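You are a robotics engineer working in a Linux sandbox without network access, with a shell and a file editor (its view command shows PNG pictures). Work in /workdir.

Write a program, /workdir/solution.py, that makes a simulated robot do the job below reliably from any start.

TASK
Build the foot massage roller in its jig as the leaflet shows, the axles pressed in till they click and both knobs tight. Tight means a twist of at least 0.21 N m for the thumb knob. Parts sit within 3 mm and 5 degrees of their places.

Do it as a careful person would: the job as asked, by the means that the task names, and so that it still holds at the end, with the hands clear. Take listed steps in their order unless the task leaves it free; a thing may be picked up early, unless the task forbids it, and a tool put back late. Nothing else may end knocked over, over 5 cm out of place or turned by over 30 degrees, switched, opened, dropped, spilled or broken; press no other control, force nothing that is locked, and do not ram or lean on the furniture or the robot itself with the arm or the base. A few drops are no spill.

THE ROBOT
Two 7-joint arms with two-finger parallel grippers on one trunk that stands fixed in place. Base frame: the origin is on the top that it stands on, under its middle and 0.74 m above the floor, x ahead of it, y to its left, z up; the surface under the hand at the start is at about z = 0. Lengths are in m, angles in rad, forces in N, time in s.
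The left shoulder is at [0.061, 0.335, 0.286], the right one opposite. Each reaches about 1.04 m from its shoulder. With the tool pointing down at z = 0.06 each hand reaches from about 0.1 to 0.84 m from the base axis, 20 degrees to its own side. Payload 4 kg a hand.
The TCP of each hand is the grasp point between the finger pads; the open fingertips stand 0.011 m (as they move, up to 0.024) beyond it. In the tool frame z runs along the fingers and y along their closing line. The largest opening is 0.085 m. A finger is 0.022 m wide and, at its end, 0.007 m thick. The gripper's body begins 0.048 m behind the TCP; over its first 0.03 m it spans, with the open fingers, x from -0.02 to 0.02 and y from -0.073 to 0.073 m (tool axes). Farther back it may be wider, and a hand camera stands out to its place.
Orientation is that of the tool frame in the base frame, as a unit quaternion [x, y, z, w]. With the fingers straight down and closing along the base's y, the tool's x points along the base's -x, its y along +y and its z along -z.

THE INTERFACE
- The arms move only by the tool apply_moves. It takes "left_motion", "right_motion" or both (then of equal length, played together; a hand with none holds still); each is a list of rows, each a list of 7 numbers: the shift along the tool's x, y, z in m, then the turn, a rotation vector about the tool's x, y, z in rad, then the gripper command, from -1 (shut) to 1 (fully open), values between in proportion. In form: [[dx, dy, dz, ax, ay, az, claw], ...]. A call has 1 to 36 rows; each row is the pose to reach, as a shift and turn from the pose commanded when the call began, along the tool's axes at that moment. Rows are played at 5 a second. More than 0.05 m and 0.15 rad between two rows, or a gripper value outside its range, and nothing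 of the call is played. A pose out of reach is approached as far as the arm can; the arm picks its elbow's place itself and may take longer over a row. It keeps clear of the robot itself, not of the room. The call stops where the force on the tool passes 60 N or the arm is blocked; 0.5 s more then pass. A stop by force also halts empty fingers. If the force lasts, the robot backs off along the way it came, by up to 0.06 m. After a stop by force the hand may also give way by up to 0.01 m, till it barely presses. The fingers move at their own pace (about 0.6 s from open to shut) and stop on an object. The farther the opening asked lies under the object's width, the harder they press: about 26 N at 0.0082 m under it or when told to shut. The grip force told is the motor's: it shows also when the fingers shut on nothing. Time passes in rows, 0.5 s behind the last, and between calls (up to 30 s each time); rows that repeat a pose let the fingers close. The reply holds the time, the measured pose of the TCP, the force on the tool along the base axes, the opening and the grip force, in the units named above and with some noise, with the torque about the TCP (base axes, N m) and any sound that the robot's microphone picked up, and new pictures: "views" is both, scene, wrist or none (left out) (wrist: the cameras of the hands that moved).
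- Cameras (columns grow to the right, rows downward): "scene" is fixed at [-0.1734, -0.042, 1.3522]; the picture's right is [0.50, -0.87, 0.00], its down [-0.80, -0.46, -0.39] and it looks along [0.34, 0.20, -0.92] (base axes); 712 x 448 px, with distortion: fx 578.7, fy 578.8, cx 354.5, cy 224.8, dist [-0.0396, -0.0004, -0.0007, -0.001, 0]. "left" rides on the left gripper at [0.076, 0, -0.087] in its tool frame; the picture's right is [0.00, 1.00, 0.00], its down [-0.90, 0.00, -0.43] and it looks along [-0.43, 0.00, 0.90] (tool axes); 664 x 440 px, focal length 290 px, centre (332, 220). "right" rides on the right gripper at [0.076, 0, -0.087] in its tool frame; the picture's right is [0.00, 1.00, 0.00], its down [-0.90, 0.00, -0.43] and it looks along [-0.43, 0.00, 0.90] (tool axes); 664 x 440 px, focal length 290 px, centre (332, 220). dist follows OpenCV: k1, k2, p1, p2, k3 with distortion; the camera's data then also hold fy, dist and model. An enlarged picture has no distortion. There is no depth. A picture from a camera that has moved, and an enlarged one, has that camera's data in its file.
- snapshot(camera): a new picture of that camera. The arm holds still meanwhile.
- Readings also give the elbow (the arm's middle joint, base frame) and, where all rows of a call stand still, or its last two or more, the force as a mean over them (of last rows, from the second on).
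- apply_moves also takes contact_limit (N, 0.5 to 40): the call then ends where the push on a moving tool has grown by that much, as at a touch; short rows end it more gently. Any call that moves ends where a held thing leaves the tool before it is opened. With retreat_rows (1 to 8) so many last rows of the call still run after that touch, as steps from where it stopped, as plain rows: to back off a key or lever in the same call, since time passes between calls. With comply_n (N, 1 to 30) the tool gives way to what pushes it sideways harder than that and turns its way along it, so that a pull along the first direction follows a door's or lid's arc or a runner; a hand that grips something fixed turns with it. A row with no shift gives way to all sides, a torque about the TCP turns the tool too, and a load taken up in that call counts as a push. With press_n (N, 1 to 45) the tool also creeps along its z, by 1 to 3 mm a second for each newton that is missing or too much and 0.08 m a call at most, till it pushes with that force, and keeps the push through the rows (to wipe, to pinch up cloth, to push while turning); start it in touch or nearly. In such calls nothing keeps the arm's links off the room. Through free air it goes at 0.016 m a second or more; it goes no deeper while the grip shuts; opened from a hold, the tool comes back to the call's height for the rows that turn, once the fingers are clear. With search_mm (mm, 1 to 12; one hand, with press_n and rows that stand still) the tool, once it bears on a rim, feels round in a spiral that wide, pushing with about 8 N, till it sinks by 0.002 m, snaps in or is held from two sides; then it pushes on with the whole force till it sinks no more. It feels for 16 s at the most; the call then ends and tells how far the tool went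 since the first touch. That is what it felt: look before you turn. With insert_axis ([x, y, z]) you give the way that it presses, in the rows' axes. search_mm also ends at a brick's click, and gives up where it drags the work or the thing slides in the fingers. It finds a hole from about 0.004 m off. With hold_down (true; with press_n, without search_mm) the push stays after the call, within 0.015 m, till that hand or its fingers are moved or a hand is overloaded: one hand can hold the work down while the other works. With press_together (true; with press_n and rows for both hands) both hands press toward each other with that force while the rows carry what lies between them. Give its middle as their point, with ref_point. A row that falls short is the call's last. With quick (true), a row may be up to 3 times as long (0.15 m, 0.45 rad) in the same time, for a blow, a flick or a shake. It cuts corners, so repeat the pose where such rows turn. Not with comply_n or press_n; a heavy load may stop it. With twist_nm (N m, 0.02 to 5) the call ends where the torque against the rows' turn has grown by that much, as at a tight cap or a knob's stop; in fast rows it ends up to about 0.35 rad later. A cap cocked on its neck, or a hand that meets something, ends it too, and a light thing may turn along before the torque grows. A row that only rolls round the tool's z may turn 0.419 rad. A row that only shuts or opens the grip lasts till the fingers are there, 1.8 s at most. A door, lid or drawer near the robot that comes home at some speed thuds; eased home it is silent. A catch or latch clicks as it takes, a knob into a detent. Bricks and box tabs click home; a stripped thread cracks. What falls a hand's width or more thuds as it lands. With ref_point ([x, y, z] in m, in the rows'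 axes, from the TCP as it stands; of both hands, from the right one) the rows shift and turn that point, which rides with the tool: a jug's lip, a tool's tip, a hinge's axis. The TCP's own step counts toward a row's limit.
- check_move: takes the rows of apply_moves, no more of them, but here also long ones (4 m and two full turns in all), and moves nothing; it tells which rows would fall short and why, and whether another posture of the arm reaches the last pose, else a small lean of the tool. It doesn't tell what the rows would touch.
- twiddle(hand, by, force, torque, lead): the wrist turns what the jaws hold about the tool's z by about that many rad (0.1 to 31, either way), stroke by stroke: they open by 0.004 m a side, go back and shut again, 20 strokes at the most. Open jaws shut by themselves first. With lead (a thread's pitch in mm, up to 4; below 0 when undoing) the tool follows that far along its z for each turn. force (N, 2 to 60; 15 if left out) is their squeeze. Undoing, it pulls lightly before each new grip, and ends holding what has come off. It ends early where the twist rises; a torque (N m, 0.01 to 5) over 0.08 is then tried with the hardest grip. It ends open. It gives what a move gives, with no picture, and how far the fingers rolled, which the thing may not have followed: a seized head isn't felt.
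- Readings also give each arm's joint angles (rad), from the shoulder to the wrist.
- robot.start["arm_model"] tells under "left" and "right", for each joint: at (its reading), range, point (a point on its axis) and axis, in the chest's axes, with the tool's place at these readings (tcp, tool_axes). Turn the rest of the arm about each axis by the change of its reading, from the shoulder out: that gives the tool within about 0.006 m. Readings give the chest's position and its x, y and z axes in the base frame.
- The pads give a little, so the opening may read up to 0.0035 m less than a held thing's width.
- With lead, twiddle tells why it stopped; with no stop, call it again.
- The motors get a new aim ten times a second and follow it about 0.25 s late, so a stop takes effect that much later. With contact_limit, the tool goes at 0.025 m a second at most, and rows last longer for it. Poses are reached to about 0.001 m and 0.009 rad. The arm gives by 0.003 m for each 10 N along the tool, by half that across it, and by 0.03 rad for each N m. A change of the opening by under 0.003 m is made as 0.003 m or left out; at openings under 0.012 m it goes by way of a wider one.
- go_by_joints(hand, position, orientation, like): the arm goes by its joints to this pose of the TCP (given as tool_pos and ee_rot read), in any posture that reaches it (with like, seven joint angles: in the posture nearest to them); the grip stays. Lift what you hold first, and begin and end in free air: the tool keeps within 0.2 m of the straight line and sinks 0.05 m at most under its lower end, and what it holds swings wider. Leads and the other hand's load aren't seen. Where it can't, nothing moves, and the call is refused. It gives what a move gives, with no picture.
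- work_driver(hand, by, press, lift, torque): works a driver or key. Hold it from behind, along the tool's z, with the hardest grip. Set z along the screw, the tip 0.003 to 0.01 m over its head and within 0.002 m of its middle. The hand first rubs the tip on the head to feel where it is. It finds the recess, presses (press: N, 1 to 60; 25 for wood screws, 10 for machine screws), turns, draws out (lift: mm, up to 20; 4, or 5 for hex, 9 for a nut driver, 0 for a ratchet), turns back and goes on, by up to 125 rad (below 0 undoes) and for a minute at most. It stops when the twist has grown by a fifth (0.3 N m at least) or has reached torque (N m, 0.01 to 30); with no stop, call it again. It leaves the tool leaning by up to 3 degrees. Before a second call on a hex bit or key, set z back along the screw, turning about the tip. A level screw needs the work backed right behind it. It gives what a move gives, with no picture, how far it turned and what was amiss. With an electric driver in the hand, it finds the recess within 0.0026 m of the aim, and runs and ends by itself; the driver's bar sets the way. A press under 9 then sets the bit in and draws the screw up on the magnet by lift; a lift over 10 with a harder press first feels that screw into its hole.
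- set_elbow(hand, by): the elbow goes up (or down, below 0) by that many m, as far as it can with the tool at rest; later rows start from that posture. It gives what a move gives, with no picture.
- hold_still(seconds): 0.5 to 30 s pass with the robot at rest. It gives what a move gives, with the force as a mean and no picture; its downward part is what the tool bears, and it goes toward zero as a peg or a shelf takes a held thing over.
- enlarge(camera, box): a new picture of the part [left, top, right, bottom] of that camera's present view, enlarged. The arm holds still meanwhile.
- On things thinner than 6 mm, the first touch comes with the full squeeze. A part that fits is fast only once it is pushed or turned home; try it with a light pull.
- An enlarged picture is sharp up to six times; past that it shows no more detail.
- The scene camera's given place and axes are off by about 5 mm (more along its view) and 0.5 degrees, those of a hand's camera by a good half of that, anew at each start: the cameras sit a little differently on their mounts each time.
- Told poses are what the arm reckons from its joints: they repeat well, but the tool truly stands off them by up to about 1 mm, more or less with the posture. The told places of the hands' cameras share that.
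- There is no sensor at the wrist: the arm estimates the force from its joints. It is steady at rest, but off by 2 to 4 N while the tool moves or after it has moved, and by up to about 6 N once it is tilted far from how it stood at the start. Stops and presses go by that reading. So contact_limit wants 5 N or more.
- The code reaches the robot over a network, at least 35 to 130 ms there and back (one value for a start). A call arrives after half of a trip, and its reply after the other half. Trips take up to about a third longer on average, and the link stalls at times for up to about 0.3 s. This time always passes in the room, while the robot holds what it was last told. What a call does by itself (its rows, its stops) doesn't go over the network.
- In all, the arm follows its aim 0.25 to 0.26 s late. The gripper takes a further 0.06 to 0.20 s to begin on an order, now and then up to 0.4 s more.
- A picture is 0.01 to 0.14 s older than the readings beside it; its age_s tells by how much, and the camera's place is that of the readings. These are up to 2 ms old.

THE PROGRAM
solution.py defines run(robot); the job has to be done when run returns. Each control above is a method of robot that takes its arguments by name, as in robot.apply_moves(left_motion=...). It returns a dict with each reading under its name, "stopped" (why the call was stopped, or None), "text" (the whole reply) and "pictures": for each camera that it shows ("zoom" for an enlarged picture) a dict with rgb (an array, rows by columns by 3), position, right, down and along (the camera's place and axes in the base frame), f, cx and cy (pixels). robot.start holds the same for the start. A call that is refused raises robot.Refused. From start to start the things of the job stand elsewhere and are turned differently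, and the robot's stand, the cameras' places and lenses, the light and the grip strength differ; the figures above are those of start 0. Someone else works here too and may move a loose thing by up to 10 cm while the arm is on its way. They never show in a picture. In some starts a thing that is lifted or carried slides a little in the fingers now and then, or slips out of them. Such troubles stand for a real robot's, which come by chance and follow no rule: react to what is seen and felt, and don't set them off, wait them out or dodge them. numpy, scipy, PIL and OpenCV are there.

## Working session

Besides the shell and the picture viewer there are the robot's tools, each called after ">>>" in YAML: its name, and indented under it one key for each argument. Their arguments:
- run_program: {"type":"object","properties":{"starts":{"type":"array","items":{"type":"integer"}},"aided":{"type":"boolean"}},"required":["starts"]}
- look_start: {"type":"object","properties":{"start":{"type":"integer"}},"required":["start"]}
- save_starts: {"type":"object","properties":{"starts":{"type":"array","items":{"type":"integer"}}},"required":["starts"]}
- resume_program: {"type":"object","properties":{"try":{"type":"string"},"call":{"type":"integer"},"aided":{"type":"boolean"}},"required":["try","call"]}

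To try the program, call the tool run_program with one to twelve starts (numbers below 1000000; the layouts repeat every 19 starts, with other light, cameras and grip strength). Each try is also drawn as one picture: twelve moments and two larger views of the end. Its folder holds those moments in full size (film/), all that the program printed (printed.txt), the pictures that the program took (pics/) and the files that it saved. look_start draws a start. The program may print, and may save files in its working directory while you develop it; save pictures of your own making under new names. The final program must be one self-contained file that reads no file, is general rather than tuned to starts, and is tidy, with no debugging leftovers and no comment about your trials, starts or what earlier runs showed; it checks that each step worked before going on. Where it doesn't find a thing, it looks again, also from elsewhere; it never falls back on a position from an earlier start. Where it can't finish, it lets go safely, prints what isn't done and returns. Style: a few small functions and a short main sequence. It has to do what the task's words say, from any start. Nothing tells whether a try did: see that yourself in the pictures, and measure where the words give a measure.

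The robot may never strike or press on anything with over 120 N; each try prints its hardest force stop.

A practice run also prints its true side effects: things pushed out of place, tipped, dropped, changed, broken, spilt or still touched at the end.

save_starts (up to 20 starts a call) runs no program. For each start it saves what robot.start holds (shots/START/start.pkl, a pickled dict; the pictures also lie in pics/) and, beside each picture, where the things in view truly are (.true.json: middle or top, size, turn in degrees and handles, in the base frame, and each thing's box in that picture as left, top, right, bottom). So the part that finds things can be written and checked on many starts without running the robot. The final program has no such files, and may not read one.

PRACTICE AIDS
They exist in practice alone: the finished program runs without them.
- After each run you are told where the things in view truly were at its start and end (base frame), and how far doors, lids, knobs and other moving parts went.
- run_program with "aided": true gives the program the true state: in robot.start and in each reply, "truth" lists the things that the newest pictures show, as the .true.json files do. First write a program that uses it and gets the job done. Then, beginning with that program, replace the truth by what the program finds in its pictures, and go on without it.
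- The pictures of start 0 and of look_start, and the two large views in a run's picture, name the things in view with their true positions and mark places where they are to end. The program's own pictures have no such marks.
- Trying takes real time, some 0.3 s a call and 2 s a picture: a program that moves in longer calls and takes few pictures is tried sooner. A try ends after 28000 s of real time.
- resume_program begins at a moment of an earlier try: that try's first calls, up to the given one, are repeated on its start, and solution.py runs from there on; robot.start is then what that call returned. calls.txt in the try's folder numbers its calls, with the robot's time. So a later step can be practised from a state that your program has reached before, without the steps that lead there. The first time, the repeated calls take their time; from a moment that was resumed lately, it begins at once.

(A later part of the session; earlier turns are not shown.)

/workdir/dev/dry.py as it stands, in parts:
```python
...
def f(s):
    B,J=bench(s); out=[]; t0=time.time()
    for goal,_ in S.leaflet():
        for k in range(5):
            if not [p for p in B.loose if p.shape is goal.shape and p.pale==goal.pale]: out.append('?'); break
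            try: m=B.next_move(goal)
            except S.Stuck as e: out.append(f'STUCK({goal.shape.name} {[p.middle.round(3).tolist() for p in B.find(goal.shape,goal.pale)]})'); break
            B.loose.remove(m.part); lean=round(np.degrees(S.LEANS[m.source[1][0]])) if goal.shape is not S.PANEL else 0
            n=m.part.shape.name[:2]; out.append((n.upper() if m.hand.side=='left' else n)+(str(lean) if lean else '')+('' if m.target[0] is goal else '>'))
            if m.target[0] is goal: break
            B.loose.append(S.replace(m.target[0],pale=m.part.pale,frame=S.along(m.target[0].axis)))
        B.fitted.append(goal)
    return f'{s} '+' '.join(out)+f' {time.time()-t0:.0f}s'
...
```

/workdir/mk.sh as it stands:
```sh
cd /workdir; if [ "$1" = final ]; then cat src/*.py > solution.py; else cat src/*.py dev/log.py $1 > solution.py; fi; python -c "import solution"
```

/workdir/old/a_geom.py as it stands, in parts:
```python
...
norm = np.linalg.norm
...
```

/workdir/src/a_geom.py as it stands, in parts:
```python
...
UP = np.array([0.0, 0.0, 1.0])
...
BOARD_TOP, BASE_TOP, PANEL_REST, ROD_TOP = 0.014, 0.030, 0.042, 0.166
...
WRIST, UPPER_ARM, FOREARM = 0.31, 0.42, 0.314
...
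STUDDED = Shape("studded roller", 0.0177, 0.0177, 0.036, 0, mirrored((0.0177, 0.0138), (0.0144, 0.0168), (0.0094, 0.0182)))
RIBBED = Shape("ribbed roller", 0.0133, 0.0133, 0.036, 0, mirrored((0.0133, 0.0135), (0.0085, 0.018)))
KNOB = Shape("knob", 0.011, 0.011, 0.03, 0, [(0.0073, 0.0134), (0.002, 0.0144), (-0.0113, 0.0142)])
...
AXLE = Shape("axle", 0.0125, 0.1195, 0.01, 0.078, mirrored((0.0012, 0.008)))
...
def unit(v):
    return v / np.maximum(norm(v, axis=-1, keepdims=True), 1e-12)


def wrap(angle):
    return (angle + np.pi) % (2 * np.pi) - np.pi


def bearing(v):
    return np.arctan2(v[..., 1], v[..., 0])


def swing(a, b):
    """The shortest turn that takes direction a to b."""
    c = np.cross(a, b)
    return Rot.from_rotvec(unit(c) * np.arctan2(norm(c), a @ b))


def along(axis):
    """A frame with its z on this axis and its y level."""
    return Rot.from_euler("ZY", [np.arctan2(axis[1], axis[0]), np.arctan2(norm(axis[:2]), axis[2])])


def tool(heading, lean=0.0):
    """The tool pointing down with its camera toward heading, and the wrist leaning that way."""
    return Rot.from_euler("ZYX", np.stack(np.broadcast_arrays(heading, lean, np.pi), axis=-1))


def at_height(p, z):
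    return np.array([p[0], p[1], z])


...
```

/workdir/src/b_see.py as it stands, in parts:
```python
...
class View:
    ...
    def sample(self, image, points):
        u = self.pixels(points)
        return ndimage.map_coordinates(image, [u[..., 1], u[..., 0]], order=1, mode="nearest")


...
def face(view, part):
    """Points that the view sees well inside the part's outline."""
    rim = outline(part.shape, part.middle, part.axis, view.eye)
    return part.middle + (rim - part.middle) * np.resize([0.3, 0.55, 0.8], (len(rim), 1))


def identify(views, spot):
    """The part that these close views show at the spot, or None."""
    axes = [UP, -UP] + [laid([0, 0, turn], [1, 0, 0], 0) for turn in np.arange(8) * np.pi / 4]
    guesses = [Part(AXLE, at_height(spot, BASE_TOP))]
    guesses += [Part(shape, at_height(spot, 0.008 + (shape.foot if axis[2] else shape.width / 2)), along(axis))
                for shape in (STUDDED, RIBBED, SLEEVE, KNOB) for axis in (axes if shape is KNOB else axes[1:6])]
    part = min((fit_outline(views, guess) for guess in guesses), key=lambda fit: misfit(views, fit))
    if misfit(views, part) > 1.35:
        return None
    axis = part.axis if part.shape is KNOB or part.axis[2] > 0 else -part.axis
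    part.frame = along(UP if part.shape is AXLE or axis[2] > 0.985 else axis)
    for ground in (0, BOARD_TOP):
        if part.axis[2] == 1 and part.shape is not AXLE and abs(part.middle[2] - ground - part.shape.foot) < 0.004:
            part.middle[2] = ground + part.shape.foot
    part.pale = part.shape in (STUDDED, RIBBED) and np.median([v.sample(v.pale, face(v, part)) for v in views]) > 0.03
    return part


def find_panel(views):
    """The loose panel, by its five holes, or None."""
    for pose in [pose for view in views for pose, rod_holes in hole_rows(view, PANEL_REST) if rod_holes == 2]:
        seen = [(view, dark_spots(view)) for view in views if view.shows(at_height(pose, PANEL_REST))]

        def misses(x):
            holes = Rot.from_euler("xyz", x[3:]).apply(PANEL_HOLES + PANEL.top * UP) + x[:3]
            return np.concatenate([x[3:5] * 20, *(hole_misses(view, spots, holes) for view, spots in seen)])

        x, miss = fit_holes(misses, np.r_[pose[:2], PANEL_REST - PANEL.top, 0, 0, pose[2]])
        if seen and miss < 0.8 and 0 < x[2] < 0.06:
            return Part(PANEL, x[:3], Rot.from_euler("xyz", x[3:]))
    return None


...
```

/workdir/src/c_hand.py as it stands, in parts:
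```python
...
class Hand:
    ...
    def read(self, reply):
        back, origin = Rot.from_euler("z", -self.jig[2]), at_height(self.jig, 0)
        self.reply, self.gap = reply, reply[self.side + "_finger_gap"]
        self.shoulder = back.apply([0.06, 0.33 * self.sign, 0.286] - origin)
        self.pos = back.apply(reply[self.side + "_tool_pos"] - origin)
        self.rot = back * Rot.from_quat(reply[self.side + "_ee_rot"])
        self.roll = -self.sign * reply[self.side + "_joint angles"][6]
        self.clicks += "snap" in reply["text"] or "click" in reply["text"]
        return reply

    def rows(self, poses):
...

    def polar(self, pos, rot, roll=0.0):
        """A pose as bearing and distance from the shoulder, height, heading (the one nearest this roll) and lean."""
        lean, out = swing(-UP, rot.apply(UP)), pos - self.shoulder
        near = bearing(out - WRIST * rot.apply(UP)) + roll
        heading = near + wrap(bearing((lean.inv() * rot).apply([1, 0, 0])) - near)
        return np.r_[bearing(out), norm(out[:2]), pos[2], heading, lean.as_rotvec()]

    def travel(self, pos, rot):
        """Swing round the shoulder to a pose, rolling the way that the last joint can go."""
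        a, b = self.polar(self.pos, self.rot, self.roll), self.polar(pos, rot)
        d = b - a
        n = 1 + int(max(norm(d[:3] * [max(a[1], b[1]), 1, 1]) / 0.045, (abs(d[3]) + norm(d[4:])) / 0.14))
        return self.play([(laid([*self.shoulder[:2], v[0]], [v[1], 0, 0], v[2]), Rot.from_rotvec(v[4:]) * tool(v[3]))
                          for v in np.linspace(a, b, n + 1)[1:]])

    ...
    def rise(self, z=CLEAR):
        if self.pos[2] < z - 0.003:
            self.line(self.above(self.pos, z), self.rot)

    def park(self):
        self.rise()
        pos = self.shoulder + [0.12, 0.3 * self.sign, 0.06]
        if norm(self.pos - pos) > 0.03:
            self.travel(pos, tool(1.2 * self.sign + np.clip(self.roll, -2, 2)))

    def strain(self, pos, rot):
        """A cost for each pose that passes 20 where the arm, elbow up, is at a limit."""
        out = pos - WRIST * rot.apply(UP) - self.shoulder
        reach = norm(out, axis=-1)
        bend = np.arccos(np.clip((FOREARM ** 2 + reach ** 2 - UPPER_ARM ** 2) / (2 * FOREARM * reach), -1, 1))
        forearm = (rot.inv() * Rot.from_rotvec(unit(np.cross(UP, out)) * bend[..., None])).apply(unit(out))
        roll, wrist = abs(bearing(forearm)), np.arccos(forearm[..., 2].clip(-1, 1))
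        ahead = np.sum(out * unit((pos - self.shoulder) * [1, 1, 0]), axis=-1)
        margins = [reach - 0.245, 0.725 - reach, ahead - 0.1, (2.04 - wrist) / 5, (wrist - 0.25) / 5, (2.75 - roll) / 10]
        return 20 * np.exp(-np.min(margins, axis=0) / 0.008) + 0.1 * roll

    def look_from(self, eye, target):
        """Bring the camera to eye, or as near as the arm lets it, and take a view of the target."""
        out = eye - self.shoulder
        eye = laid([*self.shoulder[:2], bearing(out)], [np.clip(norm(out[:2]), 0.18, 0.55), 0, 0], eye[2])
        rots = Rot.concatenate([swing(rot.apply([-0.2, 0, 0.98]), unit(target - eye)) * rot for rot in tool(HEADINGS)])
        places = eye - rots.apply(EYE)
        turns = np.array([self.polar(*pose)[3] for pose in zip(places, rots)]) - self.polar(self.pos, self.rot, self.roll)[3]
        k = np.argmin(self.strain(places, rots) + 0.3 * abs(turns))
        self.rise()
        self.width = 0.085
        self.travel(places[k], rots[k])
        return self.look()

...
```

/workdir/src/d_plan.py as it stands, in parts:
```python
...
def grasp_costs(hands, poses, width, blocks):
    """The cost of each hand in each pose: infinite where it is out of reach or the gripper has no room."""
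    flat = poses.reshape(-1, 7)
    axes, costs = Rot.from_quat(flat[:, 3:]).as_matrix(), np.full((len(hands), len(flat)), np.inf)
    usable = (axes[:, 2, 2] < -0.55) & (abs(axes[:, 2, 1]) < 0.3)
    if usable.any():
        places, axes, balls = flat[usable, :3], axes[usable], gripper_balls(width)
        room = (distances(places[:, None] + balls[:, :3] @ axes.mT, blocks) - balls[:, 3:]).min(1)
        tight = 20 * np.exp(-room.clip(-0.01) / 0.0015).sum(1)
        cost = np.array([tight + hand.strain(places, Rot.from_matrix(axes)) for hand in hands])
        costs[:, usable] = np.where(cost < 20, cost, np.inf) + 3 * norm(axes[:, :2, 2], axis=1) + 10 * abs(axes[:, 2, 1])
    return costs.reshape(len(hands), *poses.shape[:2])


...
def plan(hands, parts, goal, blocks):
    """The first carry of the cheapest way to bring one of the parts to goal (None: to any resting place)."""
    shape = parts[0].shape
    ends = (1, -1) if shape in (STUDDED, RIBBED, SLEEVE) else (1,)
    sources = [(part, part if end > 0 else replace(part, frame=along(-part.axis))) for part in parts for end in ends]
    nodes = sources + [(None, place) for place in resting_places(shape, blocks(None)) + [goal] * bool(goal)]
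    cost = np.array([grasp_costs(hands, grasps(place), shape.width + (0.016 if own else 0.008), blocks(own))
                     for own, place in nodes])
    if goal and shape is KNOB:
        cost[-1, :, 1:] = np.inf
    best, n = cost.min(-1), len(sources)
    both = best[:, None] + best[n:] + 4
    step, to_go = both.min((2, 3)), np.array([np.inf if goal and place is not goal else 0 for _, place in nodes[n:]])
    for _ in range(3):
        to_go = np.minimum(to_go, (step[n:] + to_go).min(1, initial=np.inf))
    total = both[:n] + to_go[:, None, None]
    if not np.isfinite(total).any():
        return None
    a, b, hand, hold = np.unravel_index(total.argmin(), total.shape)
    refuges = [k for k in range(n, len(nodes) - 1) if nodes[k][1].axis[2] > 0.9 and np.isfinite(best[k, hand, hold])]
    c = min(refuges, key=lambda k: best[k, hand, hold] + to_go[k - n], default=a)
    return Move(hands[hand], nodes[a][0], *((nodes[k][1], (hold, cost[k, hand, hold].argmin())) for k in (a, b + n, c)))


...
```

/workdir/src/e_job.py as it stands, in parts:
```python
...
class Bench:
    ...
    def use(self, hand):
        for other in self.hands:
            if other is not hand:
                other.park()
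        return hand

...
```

```bash
cd /workdir && python - <<'E'
s=open('src/c_hand.py').read()
a=s.index('    def strain'); b=s.index('    def look_from')
s=s[:a]+s[b:]
a=s.index('    def polar'); b=s.index('    def travel')
s=s[:a]+'''    def posture(self, pos, rot):
        """With the elbow up: the way from shoulder to wrist, the wrist's bend and its roll."""
        out = pos - WRIST * rot.apply(UP) - self.shoulder
        reach = norm(out, axis=-1, keepdims=True)
        dip = np.arccos(np.clip((FOREARM ** 2 + reach ** 2 - UPPER_ARM ** 2) / (2 * FOREARM * reach), -1, 1))
        forearm = (rot.inv() * Rot.from_rotvec(unit(np.cross(UP, out)) * dip)).apply(unit(out))
        return out, np.arccos(forearm[..., 2].clip(-1, 1)), bearing(forearm)

    def strain(self, pos, rot):
        """A cost for each pose that passes 20 where the arm is at a limit."""
        out, bend, roll = self.posture(pos, rot)
        reach, ahead = norm(out, axis=-1), np.sum(out * unit((pos - self.shoulder) * [1, 1, 0]), axis=-1)
        margins = [reach - 0.245, 0.725 - reach, ahead - 0.1, (2.04 - bend) / 5, (bend - 0.25) / 5, (2.95 - abs(roll)) / 12]
        return 20 * np.exp(-np.min(margins, axis=0) / 0.008) + 0.1 * abs(roll)

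    def polar(self, pos, rot, roll=None):
        """A pose as bearing and distance from the shoulder, height, heading (unwound like the last joint) and lean."""
        lean, out = swing(-UP, rot.apply(UP)), pos - self.shoulder
        wrist, _, usual_roll = self.posture(pos, rot)
        near = bearing(wrist) + (usual_roll if roll is None else roll)
        heading = near + wrap(bearing((lean.inv() * rot).apply([1, 0, 0])) - near)
        return np.r_[bearing(out), norm(out[:2]), pos[2], heading, lean.as_rotvec()]

'''+s[b:]
s=s.replace('''    def park(self):
        self.rise()
        pos = self.shoulder + [0.12, 0.3 * self.sign, 0.06]
        if norm(self.pos - pos) > 0.03:
            self.travel(pos, tool(1.2 * self.sign + np.clip(self.roll, -2, 2)))
''','''    def park(self):
        self.rise()
        self.travel(self.shoulder + [0.12, 0.3 * self.sign, 0.06], tool(1.2 * self.sign + np.clip(self.roll, -2, 2)))
        self.parked = True
''').replace('''        self.clicks += "snap" in reply["text"] or "click" in reply["text"]
''','''        self.clicks += "snap" in reply["text"] or "click" in reply["text"]
        self.parked = False
''')
open('src/c_hand.py','w').write(s)
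s=open('src/e_job.py').read()
s=s.replace("if other is not hand:","if other is not hand and not other.parked:")
open('src/e_job.py','w').write(s)
s=open('src/d_plan.py').read()
s=s.replace("< -0.55)","< -0.48)").replace("total = both[:n] + to_go[:, None, None]","total = both[:n] + to_go[:, None, None] + [[2 * hand.parked] for hand in hands]")
open('src/d_plan.py','w').write(s)
E
sed -i 's/^LEANS = .*/LEANS = np.radians([0] + [side * lean for lean in (8, 16, 24, 33, 45, 58, 135, 148) for side in (1, -1)])/' src/a_geom.py
sed -i 's/^            B.loose.remove(m.part); lean/            for h in B.hands: h.parked=h is not m.hand\n&/' dev/dry.py
python dev/dry.py 2>&1 | tail -30
```

```text
0 ax ax ax st-24 RI8 ST ST8 RI8 st-8 st-24 ri45> ri ST16 RI16 sl sl pa kn KN 17s
1 ax ax ax ST RI8 ST ST RI ST58 ST16 RI16 ST33 RI16 SL8 SL PA KN ? 14s
2 ax ax ax st-24 RI16 ST8 ST-16 RI16 ST33> ST8 ST16 RI16 ST16 RI8 SL24 SL pa KN KN-148> KN-45> KN 24s
3 ax ax ax ST RI8 ST8 ST RI st ST45 ri st58 ri-8 sl sl pa ? ? 13s
4 ax ax ax ST RI ST ST RI st-16 ST8 RI8 ST24 RI16 SL8 SL PA KN ? 20s
5 ax ax ax ST RI8 ST ST RI st8 ST58 RI8 ST-58> ST8 RI8 SL8 SL PA ? ? 18s
6 ax ax ax st ri-8 ST ST RI st16> st58 st8 ri st-16 ri8 sl sl pa ? ? 15s
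7 ax ax ax st-16 RI ST ST RI ST-58> ST ST8 RI8 ST16 RI8 SL8 SL PA ? ? 13s
8 AX8 AX AX ST8 RI8 ST ST8 RI-8 ST24 ST RI8 ? RI8 SL8 SL PA KN ? 17s
9 ax ax ax ST RI ST8 ST RI st-8 st-24 ri8 ? RI24 SL8 SL PA KN ? 18s
10 AX8 AX AX ST8 RI8 ST ST8 RI-8 ST24 ST8 RI8 ST RI8 SL8 SL PA ? ? 15s
11 ax ax ax ST RI ST ST8 RI st ST16 RI8 ST45 RI8 SL8 SL PA KN KN24> KN 24s
12 ax ax ax st-16 RI ST ST8 RI st ST8 ri8 st16 RI33 SL SL PA ? ? 16s
13 ax ax ax ST RI ST8 ST RI st-8 st-24 ri-16 ST16 ? SL8 SL PA KN ? 16s
14 ax ax ax ST24 RI16 ST8 ST-16 RI16 ST33> ST8 ST16 RI16 ST33 RI16 SL24 SL pa ? ? 16s
15 ax ax ax st-16 ri-24 ST ST8 RI st st-24 ri ST24 RI8 SL8 SL PA KN KN 19s
16 ax ax ax st ri st8 st ri st-8 st-8 ri ST RI SL SL-8 PA ? ? 13s
17 ax ax ax st-24 RI ST ST RI st-8 ST8 ri8 ST33 ? SL8 SL PA KN ? 16s
18 ax ax ax st ri st st ri ST ST8 RI ST24 ri sl sl pa ? ? 17s
```

```bash
cd /workdir && python - <<'E'
s=open('src/b_see.py').read()
a=s.index('    axis = part.axis if part.shape is KNOB or'); b=s.index('def find_panel')
s=s[:a]+'''    part.pale = part.shape in (STUDDED, RIBBED) and np.median([v.sample(v.pale, face(v, part)) for v in views]) > 0.03
    return replace(part, frame=along(UP)) if part.shape is AXLE else at_rest(part)


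def at_rest(part):
    """A part that nearly stands or lies on the table or the board, made to do so exactly."""
    shape, axis = part.shape, part.axis if part.shape is KNOB or part.axis[2] > 0 else -part.axis
    for exact, height in ((axis * UP, shape.foot), (axis * [1, 1, 0], 0.475 * shape.width)):
        for z in (height, height + BOARD_TOP):
            if norm(exact) > 0.985 and abs(part.middle[2] - z) < 0.004:
                return replace(part, middle=at_height(part.middle, z), frame=along(exact + 0.0))
    return replace(part, frame=along(axis))


'''+s[b:]
open('src/b_see.py','w').write(s)
E
sed -i 's/+ 3 \* norm(axes/+ 4 * norm(axes/; s/2 \* hand.parked/1.5 * hand.parked/' src/d_plan.py; sh mk.sh
```

```text
(no output)
```

>>> run_program:
  starts: [35,39,40,43]
  aided: true

```text
start 35: the program ran to its end; ended at 751 s after 642 calls; force stops 0; side effects: none; picture: runs/011_start35/film.png
truly, at the start (base frame, m): side panel middle [0.417, -0.012, 0.034], turned -90.0 degrees; pale studded roller middle [0.148, 0.28, 0.018], turned -126.0 degrees; dark studded roller middle [0.481, 0.231, 0.032], turned 88.0 degrees; pale studded roller middle [0.298, 0.243, 0.032], turned -175.0 degrees; dark ribbed roller middle [0.489, 0.29, 0.027], turned 0.0 degrees; pale ribbed roller middle [0.322, 0.164, 0.027], turned -90.0 degrees; pale ribbed roller middle [0.372, 0.239, 0.027], turned 99.0 degrees; dark ribbed roller middle [0.226, 0.216, 0.027], turned 105.0 degrees; pale studded roller middle [0.331, 0.323, 0.032], turned 44.0 degrees; dark studded roller middle [0.242, 0.164, 0.032], turned -90.0 degrees; pale studded roller middle [0.473, 0.368, 0.032], turned -100.0 degrees; spacer sleeve middle [0.412, -0.232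, 0.069], turned -90.0 degrees; spacer sleeve middle [0.412, -0.312, 0.069], turned -90.0 degrees; roller axle middle [0.327, -0.212, 0.085], turned -90.0 degrees; roller axle middle [0.327, -0.277, 0.085], turned -90.0 degrees; roller axle middle [0.327, -0.342, 0.085], turned -90.0 degrees
truly, at the end (base frame, m): side panel middle [0.417, -0.012, 0.034], turned -90.0 degrees; pale studded roller middle [0.283, -0.058, 0.05], turned -79.0 degrees; dark studded roller middle [0.283, -0.058, 0.085], turned 110.0 degrees; pale studded roller middle [0.284, 0.035, 0.05], turned 152.0 degrees; dark ribbed roller middle [0.283, -0.012, 0.125], turned -90.0 degrees; pale ribbed roller middle [0.283, -0.012, 0.072], turned -66.0 degrees; pale ribbed roller middle [0.284, -0.012, 0.099], turned 172.0 degrees; dark ribbed roller middle [0.283, -0.012, 0.045], turned 111.0 degrees; pale studded roller middle [0.283, 0.034, 0.121], turned 41.0 degrees; dark studded roller middle [0.283, 0.035, 0.085], turned -90.0 degrees; pale studded roller middle [0.283, -0.057, 0.121], turned -176.0 degrees; spacer sleeve middle [0.412, -0.232, 0.069], turned -90.0 degrees; spacer sleeve middle [0.412, -0.312, 0.069], turned -90.0 degrees; roller axle middle [0.283, 0.035, 0.085], turned -60.0 degrees; roller axle middle [0.283, -0.011, 0.085], turned -45.0 degrees; roller axle middle [0.283, -0.057, 0.085], turned -45.0 degrees

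start 39: the program ran to its end; ended at 823 s after 646 calls; force stops 0; side effects: none; picture: runs/011_start39/film.png
truly, at the start (base frame, m): side panel middle [0.417, 0.188, 0.034], turned -90.0 degrees; pale studded roller middle [0.159, 0.507, 0.018], turned 146.0 degrees; dark studded roller middle [0.489, 0.51, 0.032], turned 78.0 degrees; dark ribbed roller middle [0.352, 0.429, 0.027], turned -114.0 degrees; pale ribbed roller middle [0.265, 0.377, 0.027], turned 58.0 degrees; pale ribbed roller middle [0.454, 0.578, 0.027], turned 87.0 degrees; dark ribbed roller middle [0.232, 0.46, 0.027], turned 19.0 degrees; pale studded roller middle [0.376, 0.556, 0.032], turned -115.0 degrees; dark studded roller middle [0.158, 0.355, 0.017], turned -90.0 degrees; pale studded roller middle [0.474, 0.438, 0.032], turned 84.0 degrees; spacer sleeve middle [0.412, -0.032, 0.069], turned -90.0 degrees; spacer sleeve middle [0.412, -0.112, 0.069], turned -90.0 degrees; roller axle middle [0.327, -0.012, 0.085], turned -90.0 degrees; roller axle middle [0.327, -0.077, 0.085], turned -90.0 degrees; roller axle middle [0.327, -0.142, 0.085], turned -90.0 degrees; thumb knob middle [0.158, -0.021, 0.011], turned 165.0 degrees
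truly, at the end (base frame, m): side panel middle [0.417, 0.188, 0.034], turned -90.0 degrees; pale studded roller middle [0.283, 0.235, 0.121], turned 56.0 degrees; dark studded roller middle [0.283, 0.234, 0.085], turned -30.0 degrees; pale studded roller middle [0.283, 0.143, 0.121], turned 135.0 degrees; dark ribbed roller middle [0.284, 0.188, 0.045], turned 166.0 degrees; pale ribbed roller middle [0.284, 0.189, 0.099], turned -33.0 degrees; pale ribbed roller middle [0.283, 0.188, 0.072], turned -20.0 degrees; dark ribbed roller middle [0.284, 0.188, 0.125], turned -145.0 degrees; pale studded roller middle [0.283, 0.234, 0.05], turned 157.0 degrees; dark studded roller middle [0.283, 0.142, 0.085], turned -68.0 degrees; pale studded roller middle [0.283, 0.142, 0.05], turned -44.0 degrees; spacer sleeve middle [0.412, -0.032, 0.069], turned -90.0 degrees; spacer sleeve middle [0.412, -0.112, 0.069], turned -90.0 degrees; roller axle middle [0.283, 0.189, 0.085], turned -75.0 degrees; roller axle middle [0.283, 0.235, 0.085], turned -60.0 degrees; roller axle middle [0.283, 0.143, 0.085], turned -60.0 degrees

start 40: the program ran to its end; ended at 939 s after 727 calls; force stops 0; side effects: none; picture: runs/011_start40/film.png
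truly, at the start (base frame, m): side panel middle [0.367, 0.238, 0.034], turned -90.0 degrees; pale studded roller middle [0.123, 0.635, 0.018], turned -177.0 degrees; dark studded roller middle [0.433, 0.473, 0.032], turned -128.0 degrees; pale studded roller middle [0.192, 0.482, 0.032], turned -90.0 degrees; dark ribbed roller middle [0.321, 0.474, 0.027], turned 28.0 degrees; pale ribbed roller middle [0.272, 0.414, 0.027], turned -90.0 degrees; pale ribbed roller middle [0.324, 0.532, 0.027], turned -82.0 degrees; dark ribbed roller middle [0.222, 0.566, 0.027], turned -108.0 degrees; pale studded roller middle [0.326, 0.612, 0.032], turned -32.0 degrees; pale studded roller middle [0.401, 0.612, 0.032], turned -47.0 degrees; spacer sleeve middle [0.362, 0.018, 0.069], turned -90.0 degrees; spacer sleeve middle [0.362, -0.062, 0.069], turned -90.0 degrees; roller axle middle [0.277, 0.038, 0.085], turned -90.0 degrees; roller axle middle [0.277, -0.027, 0.085], turned -90.0 degrees; roller axle middle [0.277, -0.092, 0.085], turned -90.0 degrees; thumb knob middle [0.114, -0.07, 0.011], turned 58.0 degrees
truly, at the end (base frame, m): side panel middle [0.366, 0.227, 0.034], turned -85.0 degrees; pale studded roller middle [0.234, 0.192, 0.121], turned -72.0 degrees; dark studded roller middle [0.233, 0.284, 0.085], turned 70.0 degrees; pale studded roller middle [0.233, 0.284, 0.05], turned -90.0 degrees; dark ribbed roller middle [0.233, 0.237, 0.125], turned -76.0 degrees; pale ribbed roller middle [0.233, 0.238, 0.072], turned -105.0 degrees; pale ribbed roller middle [0.234, 0.238, 0.099], turned 174.0 degrees; dark ribbed roller middle [0.233, 0.238, 0.045], turned 126.0 degrees; pale studded roller middle [0.234, 0.192, 0.05], turned -171.0 degrees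; dark studded roller middle [0.234, 0.192, 0.085], turned -105.0 degrees; pale studded roller middle [0.233, 0.283, 0.121], turned -137.0 degrees; spacer sleeve middle [0.362, 0.018, 0.069], turned -90.0 degrees; spacer sleeve middle [0.362, -0.062, 0.069], turned -90.0 degrees; roller axle middle [0.233, 0.284, 0.085], turned -75.0 degrees; roller axle middle [0.233, 0.192, 0.085], turned -75.0 degrees; roller axle middle [0.233, 0.238, 0.085], turned -60.0 degrees

start 43: the program ran to its end; ended at 815 s after 650 calls; force stops 0; side effects: none; picture: runs/011_start43/film.png
truly, at the start (base frame, m): side panel middle [0.417, 0.188, 0.034], turned -90.0 degrees; dark studded roller middle [0.428, 0.442, 0.032], turned 8.0 degrees; pale studded roller middle [0.163, 0.429, 0.017], turned -87.0 degrees; dark ribbed roller middle [0.336, 0.416, 0.027], turned -1.0 degrees; pale ribbed roller middle [0.322, 0.364, 0.027], turned -90.0 degrees; pale ribbed roller middle [0.44, 0.593, 0.027], turned 98.0 degrees; dark ribbed roller middle [0.272, 0.461, 0.027], turned 127.0 degrees; pale studded roller middle [0.36, 0.565, 0.032], turned 70.0 degrees; dark studded roller middle [0.155, 0.361, 0.018], turned 127.0 degrees; pale studded roller middle [0.476, 0.499, 0.032], turned -34.0 degrees; spacer sleeve middle [0.412, -0.032, 0.069], turned -90.0 degrees; spacer sleeve middle [0.412, -0.112, 0.069], turned -90.0 degrees; roller axle middle [0.327, -0.012, 0.085], turned -90.0 degrees; roller axle middle [0.327, -0.077, 0.085], turned -90.0 degrees; roller axle middle [0.327, -0.142, 0.085], turned -90.0 degrees; thumb knob middle [0.216, 0.001, 0.025], turned -141.0 degrees
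truly, at the end (base frame, m): side panel middle [0.417, 0.188, 0.034], turned -90.0 degrees; pale studded roller middle [0.282, 0.234, 0.121], turned -44.0 degrees; dark studded roller middle [0.282, 0.235, 0.085], turned -77.0 degrees; pale studded roller middle [0.283, 0.142, 0.121], turned 36.0 degrees; dark ribbed roller middle [0.283, 0.188, 0.125], turned -60.0 degrees; pale ribbed roller middle [0.283, 0.188, 0.099], turned 150.0 degrees; pale ribbed roller middle [0.283, 0.188, 0.072], turned 2.0 degrees; dark ribbed roller middle [0.284, 0.189, 0.045], turned 44.0 degrees; pale studded roller middle [0.283, 0.142, 0.05], turned -41.0 degrees; dark studded roller middle [0.283, 0.143, 0.085], turned -130.0 degrees; pale studded roller middle [0.282, 0.235, 0.05], turned -105.0 degrees; spacer sleeve middle [0.412, -0.032, 0.069], turned -90.0 degrees; spacer sleeve middle [0.412, -0.112, 0.069], turned -90.0 degrees; roller axle middle [0.283, 0.189, 0.085], turned -74.0 degrees; roller axle middle [0.283, 0.235, 0.085], turned -59.0 degrees; roller axle middle [0.283, 0.143, 0.085], turned -59.0 degrees
```

```bash
cd /workdir; grep -v "^TRUE" runs/011_start40/printed.txt | cut -c1-190 | head -135
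```

```text
cal [  2.3   1.3   3.1   4.2   4.2   0.9   1.5   0.  221.3 236.9   0.5 366.3 237.1   1.8] 0.06
cal [ -4.8   0.1  -7.    0.3   1.6   1.    0.5  -0.9 221.9 237.9   2.  366.9 238.2   3.1] 0.1
52 SURVEY 0.05 0.28
   seen [-0.098  0.396] 4 pale studded roller [-98.2 396.5  17.7] ax [0. 0. 1.] 0.57
   seen [-0.096  0.168] 4 studded roller [-96.1 169.9  17.7] ax [0. 0. 1.] 0.61
   seen [-0.03   0.244] 4 pale studded roller [-29.2 243.8  31.7] ax [0. 0. 1.] 0.48
   seen [0.    0.328] 4 ribbed roller [  0.5 327.7  27.3] ax [0. 0. 1.] 0.32
   seen [0.05  0.176] 4 pale ribbed roller [ 50.5 176.   27.3] ax [0. 0. 1.] 0.32
   seen [0.1   0.236] 4 ribbed roller [ 99.4 235.9  27.3] ax [0. 0. 1.] 0.26
   seen [0.102 0.294] 4 pale ribbed roller [102.4 293.7  27.3] ax [0. 0. 1.] 0.35
   seen [0.104 0.374] 4 pale studded roller [104.5 373.7  31.7] ax [0. 0. 1.] 0.48
   seen [0.18  0.374] 4 pale studded roller [179.4 373.8  31.7] ax [0. 0. 1.] 0.49
   seen [0.212 0.236] 4 studded roller [211.5 234.9  31.7] ax [0. 0. 1.] 0.68
79 SURVEY 0.05 -0.28
   seen [-0.108 -0.308] 4 knob [-108.2 -307.9   11. ] ax [ 0.  0. -1.] 0.71
   seen [-0.01  -0.414] 4 knob [ -11.  -412.6   25. ] ax [0. 0. 1.] 0.47
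   seen [ 0.054 -0.334] 4 axle [  55.1 -330.2   30.1] ax [0. 0. 1.] 0.49
   seen [ 0.054 -0.264] 4 axle [  55.  -265.    30.1] ax [0. 0. 1.] 0.46
   seen [ 0.054 -0.194] 4 axle [  54.7 -199.7   29.8] ax [0. 0. 1.] 0.59
   seen [ 0.138 -0.3  ] 4 sleeve [ 139.5 -299.9   69. ] ax [0. 0. 1.] 0.89
   seen [ 0.14 -0.22] 4 sleeve [ 140.2 -219.5   69. ] ax [0. 0. 1.] 1.11
133 MOVE right axle [  54.7 -199.7   29.8] ax [0. 0. 1.] lean 0 head 60 -> GOAL [11. 46. 32.] [0. 0. 1.] head 75
   again [1.5 0.1 0. ] 0.83
   hand shut 157.0 gap 0.01 rel [-0.6  0.5 39.2] tilt 0 q [ 1.   0.5  0.   1.9 -0.   0.8  0. ]
   hand over 164.9 gap 0.01 rel [-0.2 -0.4 39.8] tilt 1 q [ 1.3  0.9 -0.1  0.9  0.   1.3  0. ]
   lowered [ 11.3  46.7 125.5] 0.01
   play 169.6 r [ 11.9  49.3 120.1] err 6.0 0.01 {'press_n': 25} F [-0.1, -4.5, 20.6] gap 0.01 ['heard: snap'] 
   play 173.0 r [ 10.9  46.7 135.7] err 14.5 0.01 {} F [2.4, 0.2, -0.4] gap 0.0196 [] [1.274, 0.93, -0.052, 0.939, 0.044, 1.272, -0.005]
174 MOVE right axle [  55.1 -330.2   30.1] ax [0. 0. 1.] lean 0 head 45 -> GOAL [11.  0. 32.] [0. 0. 1.] head 75
   again [1.  0.8 0. ] 0.79
   hand shut 183.3 gap 0.0096 rel [-0.2 -0.3 40.4] tilt 0 q [ 0.9  0.3  0.1  2.2 -0.1  0.6  0. ]
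   hand over 191.8 gap 0.0096 rel [-0.2 -0.1 40. ] tilt 0 q [ 1.2  0.8 -0.1  1.2  0.1  1.2  0. ]
   lowered [ 11.1  -0.8 126.4] 0.0096
   play 195.7 r [ 11.5   0.9 125.1] err 2.2 0.01 {'press_n': 25} F [-0.3, -6.0, 24.9] gap 0.0096 ['heard: snap'] 
   play 199.1 r [ 10.3  -1.1 139.6] err 15.6 0.01 {} F [-0.4, -0.1, 1.8] gap 0.0196 [] [1.241, 0.806, -0.068, 1.185, 0.056, 1.147, 0.003]
200 MOVE right axle [  55.  -265.    30.1] ax [0. 0. 1.] lean 0 head 60 -> GOAL [ 11. -46.  32.] [0. 0. 1.] head 75
   again [1.  0.5 0. ] 0.86
   hand shut 212.2 gap 0.01 rel [ 1.2  0.2 40.3] tilt 0 q [ 0.9  0.4 -0.   2.   0.   0.7  0.1]
   hand over 220.0 gap 0.01 rel [ 1.1  0.2 41. ] tilt 0 q [ 1.2  0.7 -0.1  1.4  0.1  1.1  0. ]
   lowered [ 11.4 -46.2 126.7] 0.01
   play 223.8 r [ 11.8 -44.2 122. ] err 5.1 0.01 {'press_n': 25} F [0.6, -3.9, 22.9] gap 0.01 ['heard: snap'] 
   play 226.5 r [ 10.6 -46.8 139.2] err 13.0 0.01 {} F [1.1, -0.5, -0.3] gap 0.0196 [] [1.19, 0.716, -0.103, 1.379, 0.077, 1.051, 0.002]
228 MOVE right pale studded roller [-29.2 243.8  31.7] ax [0. 0. 1.] lean -24 head 90 -> GOAL [11. 46. 93.] [0. 0. 1.] head 90
   again [-0.8  0.1  0. ] 0.54
   hand shut 236.2 gap 0.034 rel [ 1.4 -0.  22.3] tilt 0 q [ 1.3  1.2 -0.2  0.7  0.1  0.8  0.2]
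   hand over 244.2 gap 0.034 rel [ 0.9  0.3 22.6] tilt 0 q [ 1.1  0.6 -0.3  1.5  0.1  0.7  0.3]
   lowered [ 11.1  36.9 111.9] 0.034
253 MOVE left ribbed roller [  0.5 327.7  27.3] ax [0. 0. 1.] lean 8 head 60 -> GOAL [11.  0. 93.] [0. 0. 1.] head 300
   again [-0.2  0.4  0. ] 0.72
   hand shut 272.2 gap 0.0356 rel [ 0.3  0.4 19.4] tilt 0 q [-1.2  0.6 -0.3  2.2  0.3  0.5 -0.4]
   hand over 282.0 gap 0.0356 rel [ 0.5  0.4 19.1] tilt 0 q [-0.6  0.1 -1.2  2.3  0.2  1.   0.3]
   lowered [ 12.7  -1.3 110.4] 0.0356
291 MOVE left pale studded roller [104.5 373.7  31.7] ax [0. 0. 1.] lean 8 head 45 -> GOAL [ 11. -46.  93.] [0. 0. 1.] head 255
   again [0.5 0.4 0. ] 0.39
   hand shut 301.6 gap 0.0348 rel [-0.5  0.5 18.3] tilt 0 q [-1.1  0.7 -0.4  1.9  0.4  0.8 -0.3]
   hand over 312.2 gap 0.0348 rel [-0.1  0.1 18.2] tilt 0 q [-0.4  0.2 -1.4  2.2  0.3  1.   0.7]
   lowered [ 10.6 -48.4 110.5] 0.0348
321 MOVE left studded roller [211.5 234.9  31.7] ax [0. 0. 1.] lean 0 head 150 -> rest [ 180. -139.   32.] [0. 0. 1.] head 315
   again [ 0.8 -0.2  0. ] 0.68
   hand shut 335.4 gap 0.0356 rel [ 1.4  0.1 16.2] tilt 1 q [-0.4  0.6 -0.1  2.   0.1  0.5 -2.4]
   play 350.3 l [ 179.8 -139.5   48.2] err 6.0 0.00 {'contact_limit': 6} F [0.7, 0.6, 0.9] gap 0.0356 ["stopped in row 14 (left hand): the force on the tool changed by as much as was asked; 
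354 SURVEY 0.18 -0.14
   seen [ 0.18  -0.139] 4 studded roller [ 181.5 -140.    31.7] ax [0. 0. 1.] 0.72
   seen [ 0.362 -0.159] 4 None None
374 MOVE right studded roller [ 181.5 -140.    31.7] ax [0. 0. 1.] lean 0 head 45 -> GOAL [11. 46. 93.] [0. 0. 1.] head 75
   again [0.1 0.  0. ] 0.88
   hand shut 396.6 gap 0.0352 rel [ 2.   0.1 16.5] tilt 0 q [ 0.8  0.8 -0.2  1.5  0.2  0.8 -0.2]
   hand over 407.3 gap 0.0352 rel [ 2.  -0.  16.6] tilt 0 q [ 1.2  0.9 -0.3  0.8  0.2  1.4 -0.1]
   lowered [ 11.2  45.8 107.9] 0.0352
417 MOVE right pale ribbed roller [ 50.5 176.   27.3] ax [0. 0. 1.] lean -16 head 90 -> GOAL [11.  0. 93.] [0. 0. 1.] head 75
   again [-0.3  0.3  0. ] 0.48
   hand shut 426.8 gap 0.034 rel [ 0.4 -0.4 21.1] tilt 0 q [ 1.2  1.2 -0.3  0.7  0.2  1.   0.2]
   hand over 435.3 gap 0.034 rel [ 0.6  0.4 21.2] tilt 0 q [ 1.1  0.6 -0.3  1.5  0.2  0.8 -0.1]
   lowered [  9.5  -5.  111.7] 0.034
444 MOVE left studded roller [-96.1 169.9  17.7] ax [0. 0. 1.] lean 33 head 45 -> rest [ 180. -139.   32.] [0. 0. 1.] head 105
   again [-1.7 -0.6  0. ] 0.57
   hand shut 465.0 gap 0.0348 rel [ 1.4  0.5 22.1] tilt 0 q [-0.8  0.7 -0.   2.4  0.1  0.6 -0. ]
   play 476.9 l [ 177.3 -127.4   51.4] err 6.9 0.00 {'contact_limit': 6} F [0.9, 0.5, -0.4] gap 0.0348 ["stopped in row 13 (left hand): the force on the tool changed by as much as was asked;
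482 SURVEY 0.18 -0.14
   seen [ 0.18  -0.137] 4 studded roller [ 180.2 -138.1   31.7] ax [0. 0. 1.] 0.73
505 MOVE right studded roller [ 180.2 -138.1   31.7] ax [0. 0. 1.] lean 0 head 45 -> GOAL [ 11. -46.  93.] [0. 0. 1.] head 75
   again [0.1 0.3 0. ] 0.91
   hand shut 528.7 gap 0.0344 rel [ 0.7 -0.3 21. ] tilt 0 q [ 0.8  0.8 -0.2  1.5  0.2  0.8 -0.2]
   play 530.4 r [ 176.6 -137.    94.2] err 9.8 0.02 {} F [0.9, -0.1, 2.4] gap 0.0344 [] [0.789, 0.794, -0.206, 1.4, 0.178, 0.983, -0.246]
   hand over 536.5 gap 0.0344 rel [ 1.4  0.1 21.3] tilt 0 q [ 1.1  0.7 -0.4  1.3  0.2  1.2 -0.1]
   lowered [ 11.6 -45.9 107.4] 0.0344
546 MOVE left pale studded roller [179.4 373.8  31.7] ax [0. 0. 1.] lean 8 head 45 -> GOAL [ 11.  46. 122.] [0. 0. 1.] head 315
   again [ 0.3 -0.1  0. ] 0.38
   hand shut 563.5 gap 0.036 rel [ 0.1 -0.  18.6] tilt 0 q [-0.6  0.7  0.2  1.7 -0.2  0.9  0.1]
   hand over 570.9 gap 0.036 rel [-0.1  0.4 18.6] tilt 0 q [ 0.1 -0.  -0.3  2.3  0.1  1.   0.4]
   lowered [ 13.2  44.1 139.1] 0.036
578 MOVE left pale ribbed roller [102.4 293.7  27.3] ax [0. 0. 1.] lean 8 head 45 -> GOAL [ 11.   0. 100.] [0. 0. 1.] head 300
   again [0.1 0.  0. ] 0.44
   hand shut 588.3 gap 0.036 rel [ 0.3 -0.4 19.4] tilt 0 q [-0.5  0.6  0.2  2.1 -0.2  0.6  0.1]
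   hand over 597.0 gap 0.036 rel [ 0.3 -0.6 19.1] tilt 0 q [ 0.2  0.  -0.4  2.3  0.1  1.   0.4]
   lowered [ 13.2  -1.7 117.4] 0.036
605 MOVE left pale studded roller [-98.2 396.5  17.7] ax [0. 0. 1.] lean 16 head 165 -> GOAL [ 11. -46. 122.] [0. 0. 1.] head 270
   again [0.  1.1 0. ] 0.69
   hand shut 620.2 gap 0.036 rel [ 0.5  0.6 19.5] tilt 0 q [-1.3  0.6  0.5  2.3 -1.   0.7 -0.3]
   hand over 632.1 gap 0.036 rel [ 0.3  0.2 19.8] tilt 0 q [ 0.4  0.2 -0.6  2.2  0.3  1.1  0.4]
   lowered [ 11.1 -50.9 140. ] 0.036
639 MOVE left ribbed roller [ 99.4 235.9  27.3] ax [0. 0. 1.] lean 8 head 30 -> GOAL [ 11.   0. 126.] [0. 0. 1.] head 285
   again [-0.3 -0.4  0. ] 0.54
   hand shut 654.0 gap 0.0344 rel [ 0.6  0.4 18.3] tilt 0 q [-0.4  0.6  0.1  2.2 -0.1  0.5  0.1]
   hand over 662.1 gap 0.0344 rel [ 0.6  0.6 18.1] tilt 0 q [ 0.2  0.  -0.4  2.3  0.1  1.   0.6]
   lowered [ 11.9  -2.4 143.1] 0.0344
669 MOVE right sleeve [ 139.5 -299.9   69. ] ax [0. 0. 1.] lean 0 head 45 -> GOAL [-4. 94. 85.] [0. 0. 1.] head 75
   again None 2.19
   PICK FAILED gap 0.0364
681 SURVEY 0.14 -0.30
   seen [ 0.14 -0.3 ] 4 sleeve [ 139.3 -300.8   69. ] ax [0. 0. 1.] 1.38
699 MOVE right sleeve [ 139.3 -300.8   69. ] ax [0. 0. 1.] lean 0 head 45 -> GOAL [-4. 94. 85.] [0. 0. 1.] head 75
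   again None 2.49
   PICK FAILED gap 0.036
705 SURVEY 0.14 -0.30
   seen [ 0.139 -0.301] 4 sleeve [ 139.3 -300.8   69. ] ax [0. 0. 1.] 1.41
725 MOVE right sleeve [ 139.3 -300.8   69. ] ax [0. 0. 1.] lean 0 head 45 -> GOAL [-4. 94. 85.] [0. 0. 1.] head 75
   again None 2.49
   PICK FAILED gap 0.0364
730 SURVEY 0.14 -0.30
   seen [ 0.139 -0.299] 4 sleeve [ 139.3 -300.8   69. ] ax [0. 0. 1.] 1.37
749 MOVE right sleeve [ 139.3 -300.8   69. ] ax [0. 0. 1.] lean 0 head 45 -> GOAL [-4. 94. 85.] [0. 0. 1.] head 75
   again None 2.74
   PICK FAILED gap 0.036
755 SURVEY 0.14 -0.30
   seen [ 0.139 -0.301] 4 sleeve [ 139.3 -300.7   69. ] ax [0. 0. 1.] 1.35
774 MOVE right sleeve [ 139.3 -300.7   69. ] ax [0. 0. 1.] lean 0 head 45 -> GOAL [-4. 94. 85.] [0. 0. 1.] head 75
   again None 2.47
   PICK FAILED gap 0.0356
780 SURVEY 0.14 -0.30
   seen [ 0.139 -0.301] 4 sleeve [ 139.4 -300.6   69. ] ax [0. 0. 1.] 1.35
799 MOVE right sleeve [ 139.4 -300.6   69. ] ax [0. 0. 1.] lean 0 head 45 -> GOAL [-4. 94. 85.] [0. 0. 1.] head 75
   again None 2.21
   PICK FAILED gap 0.0364
804 SURVEY 0.14 -0.30
```

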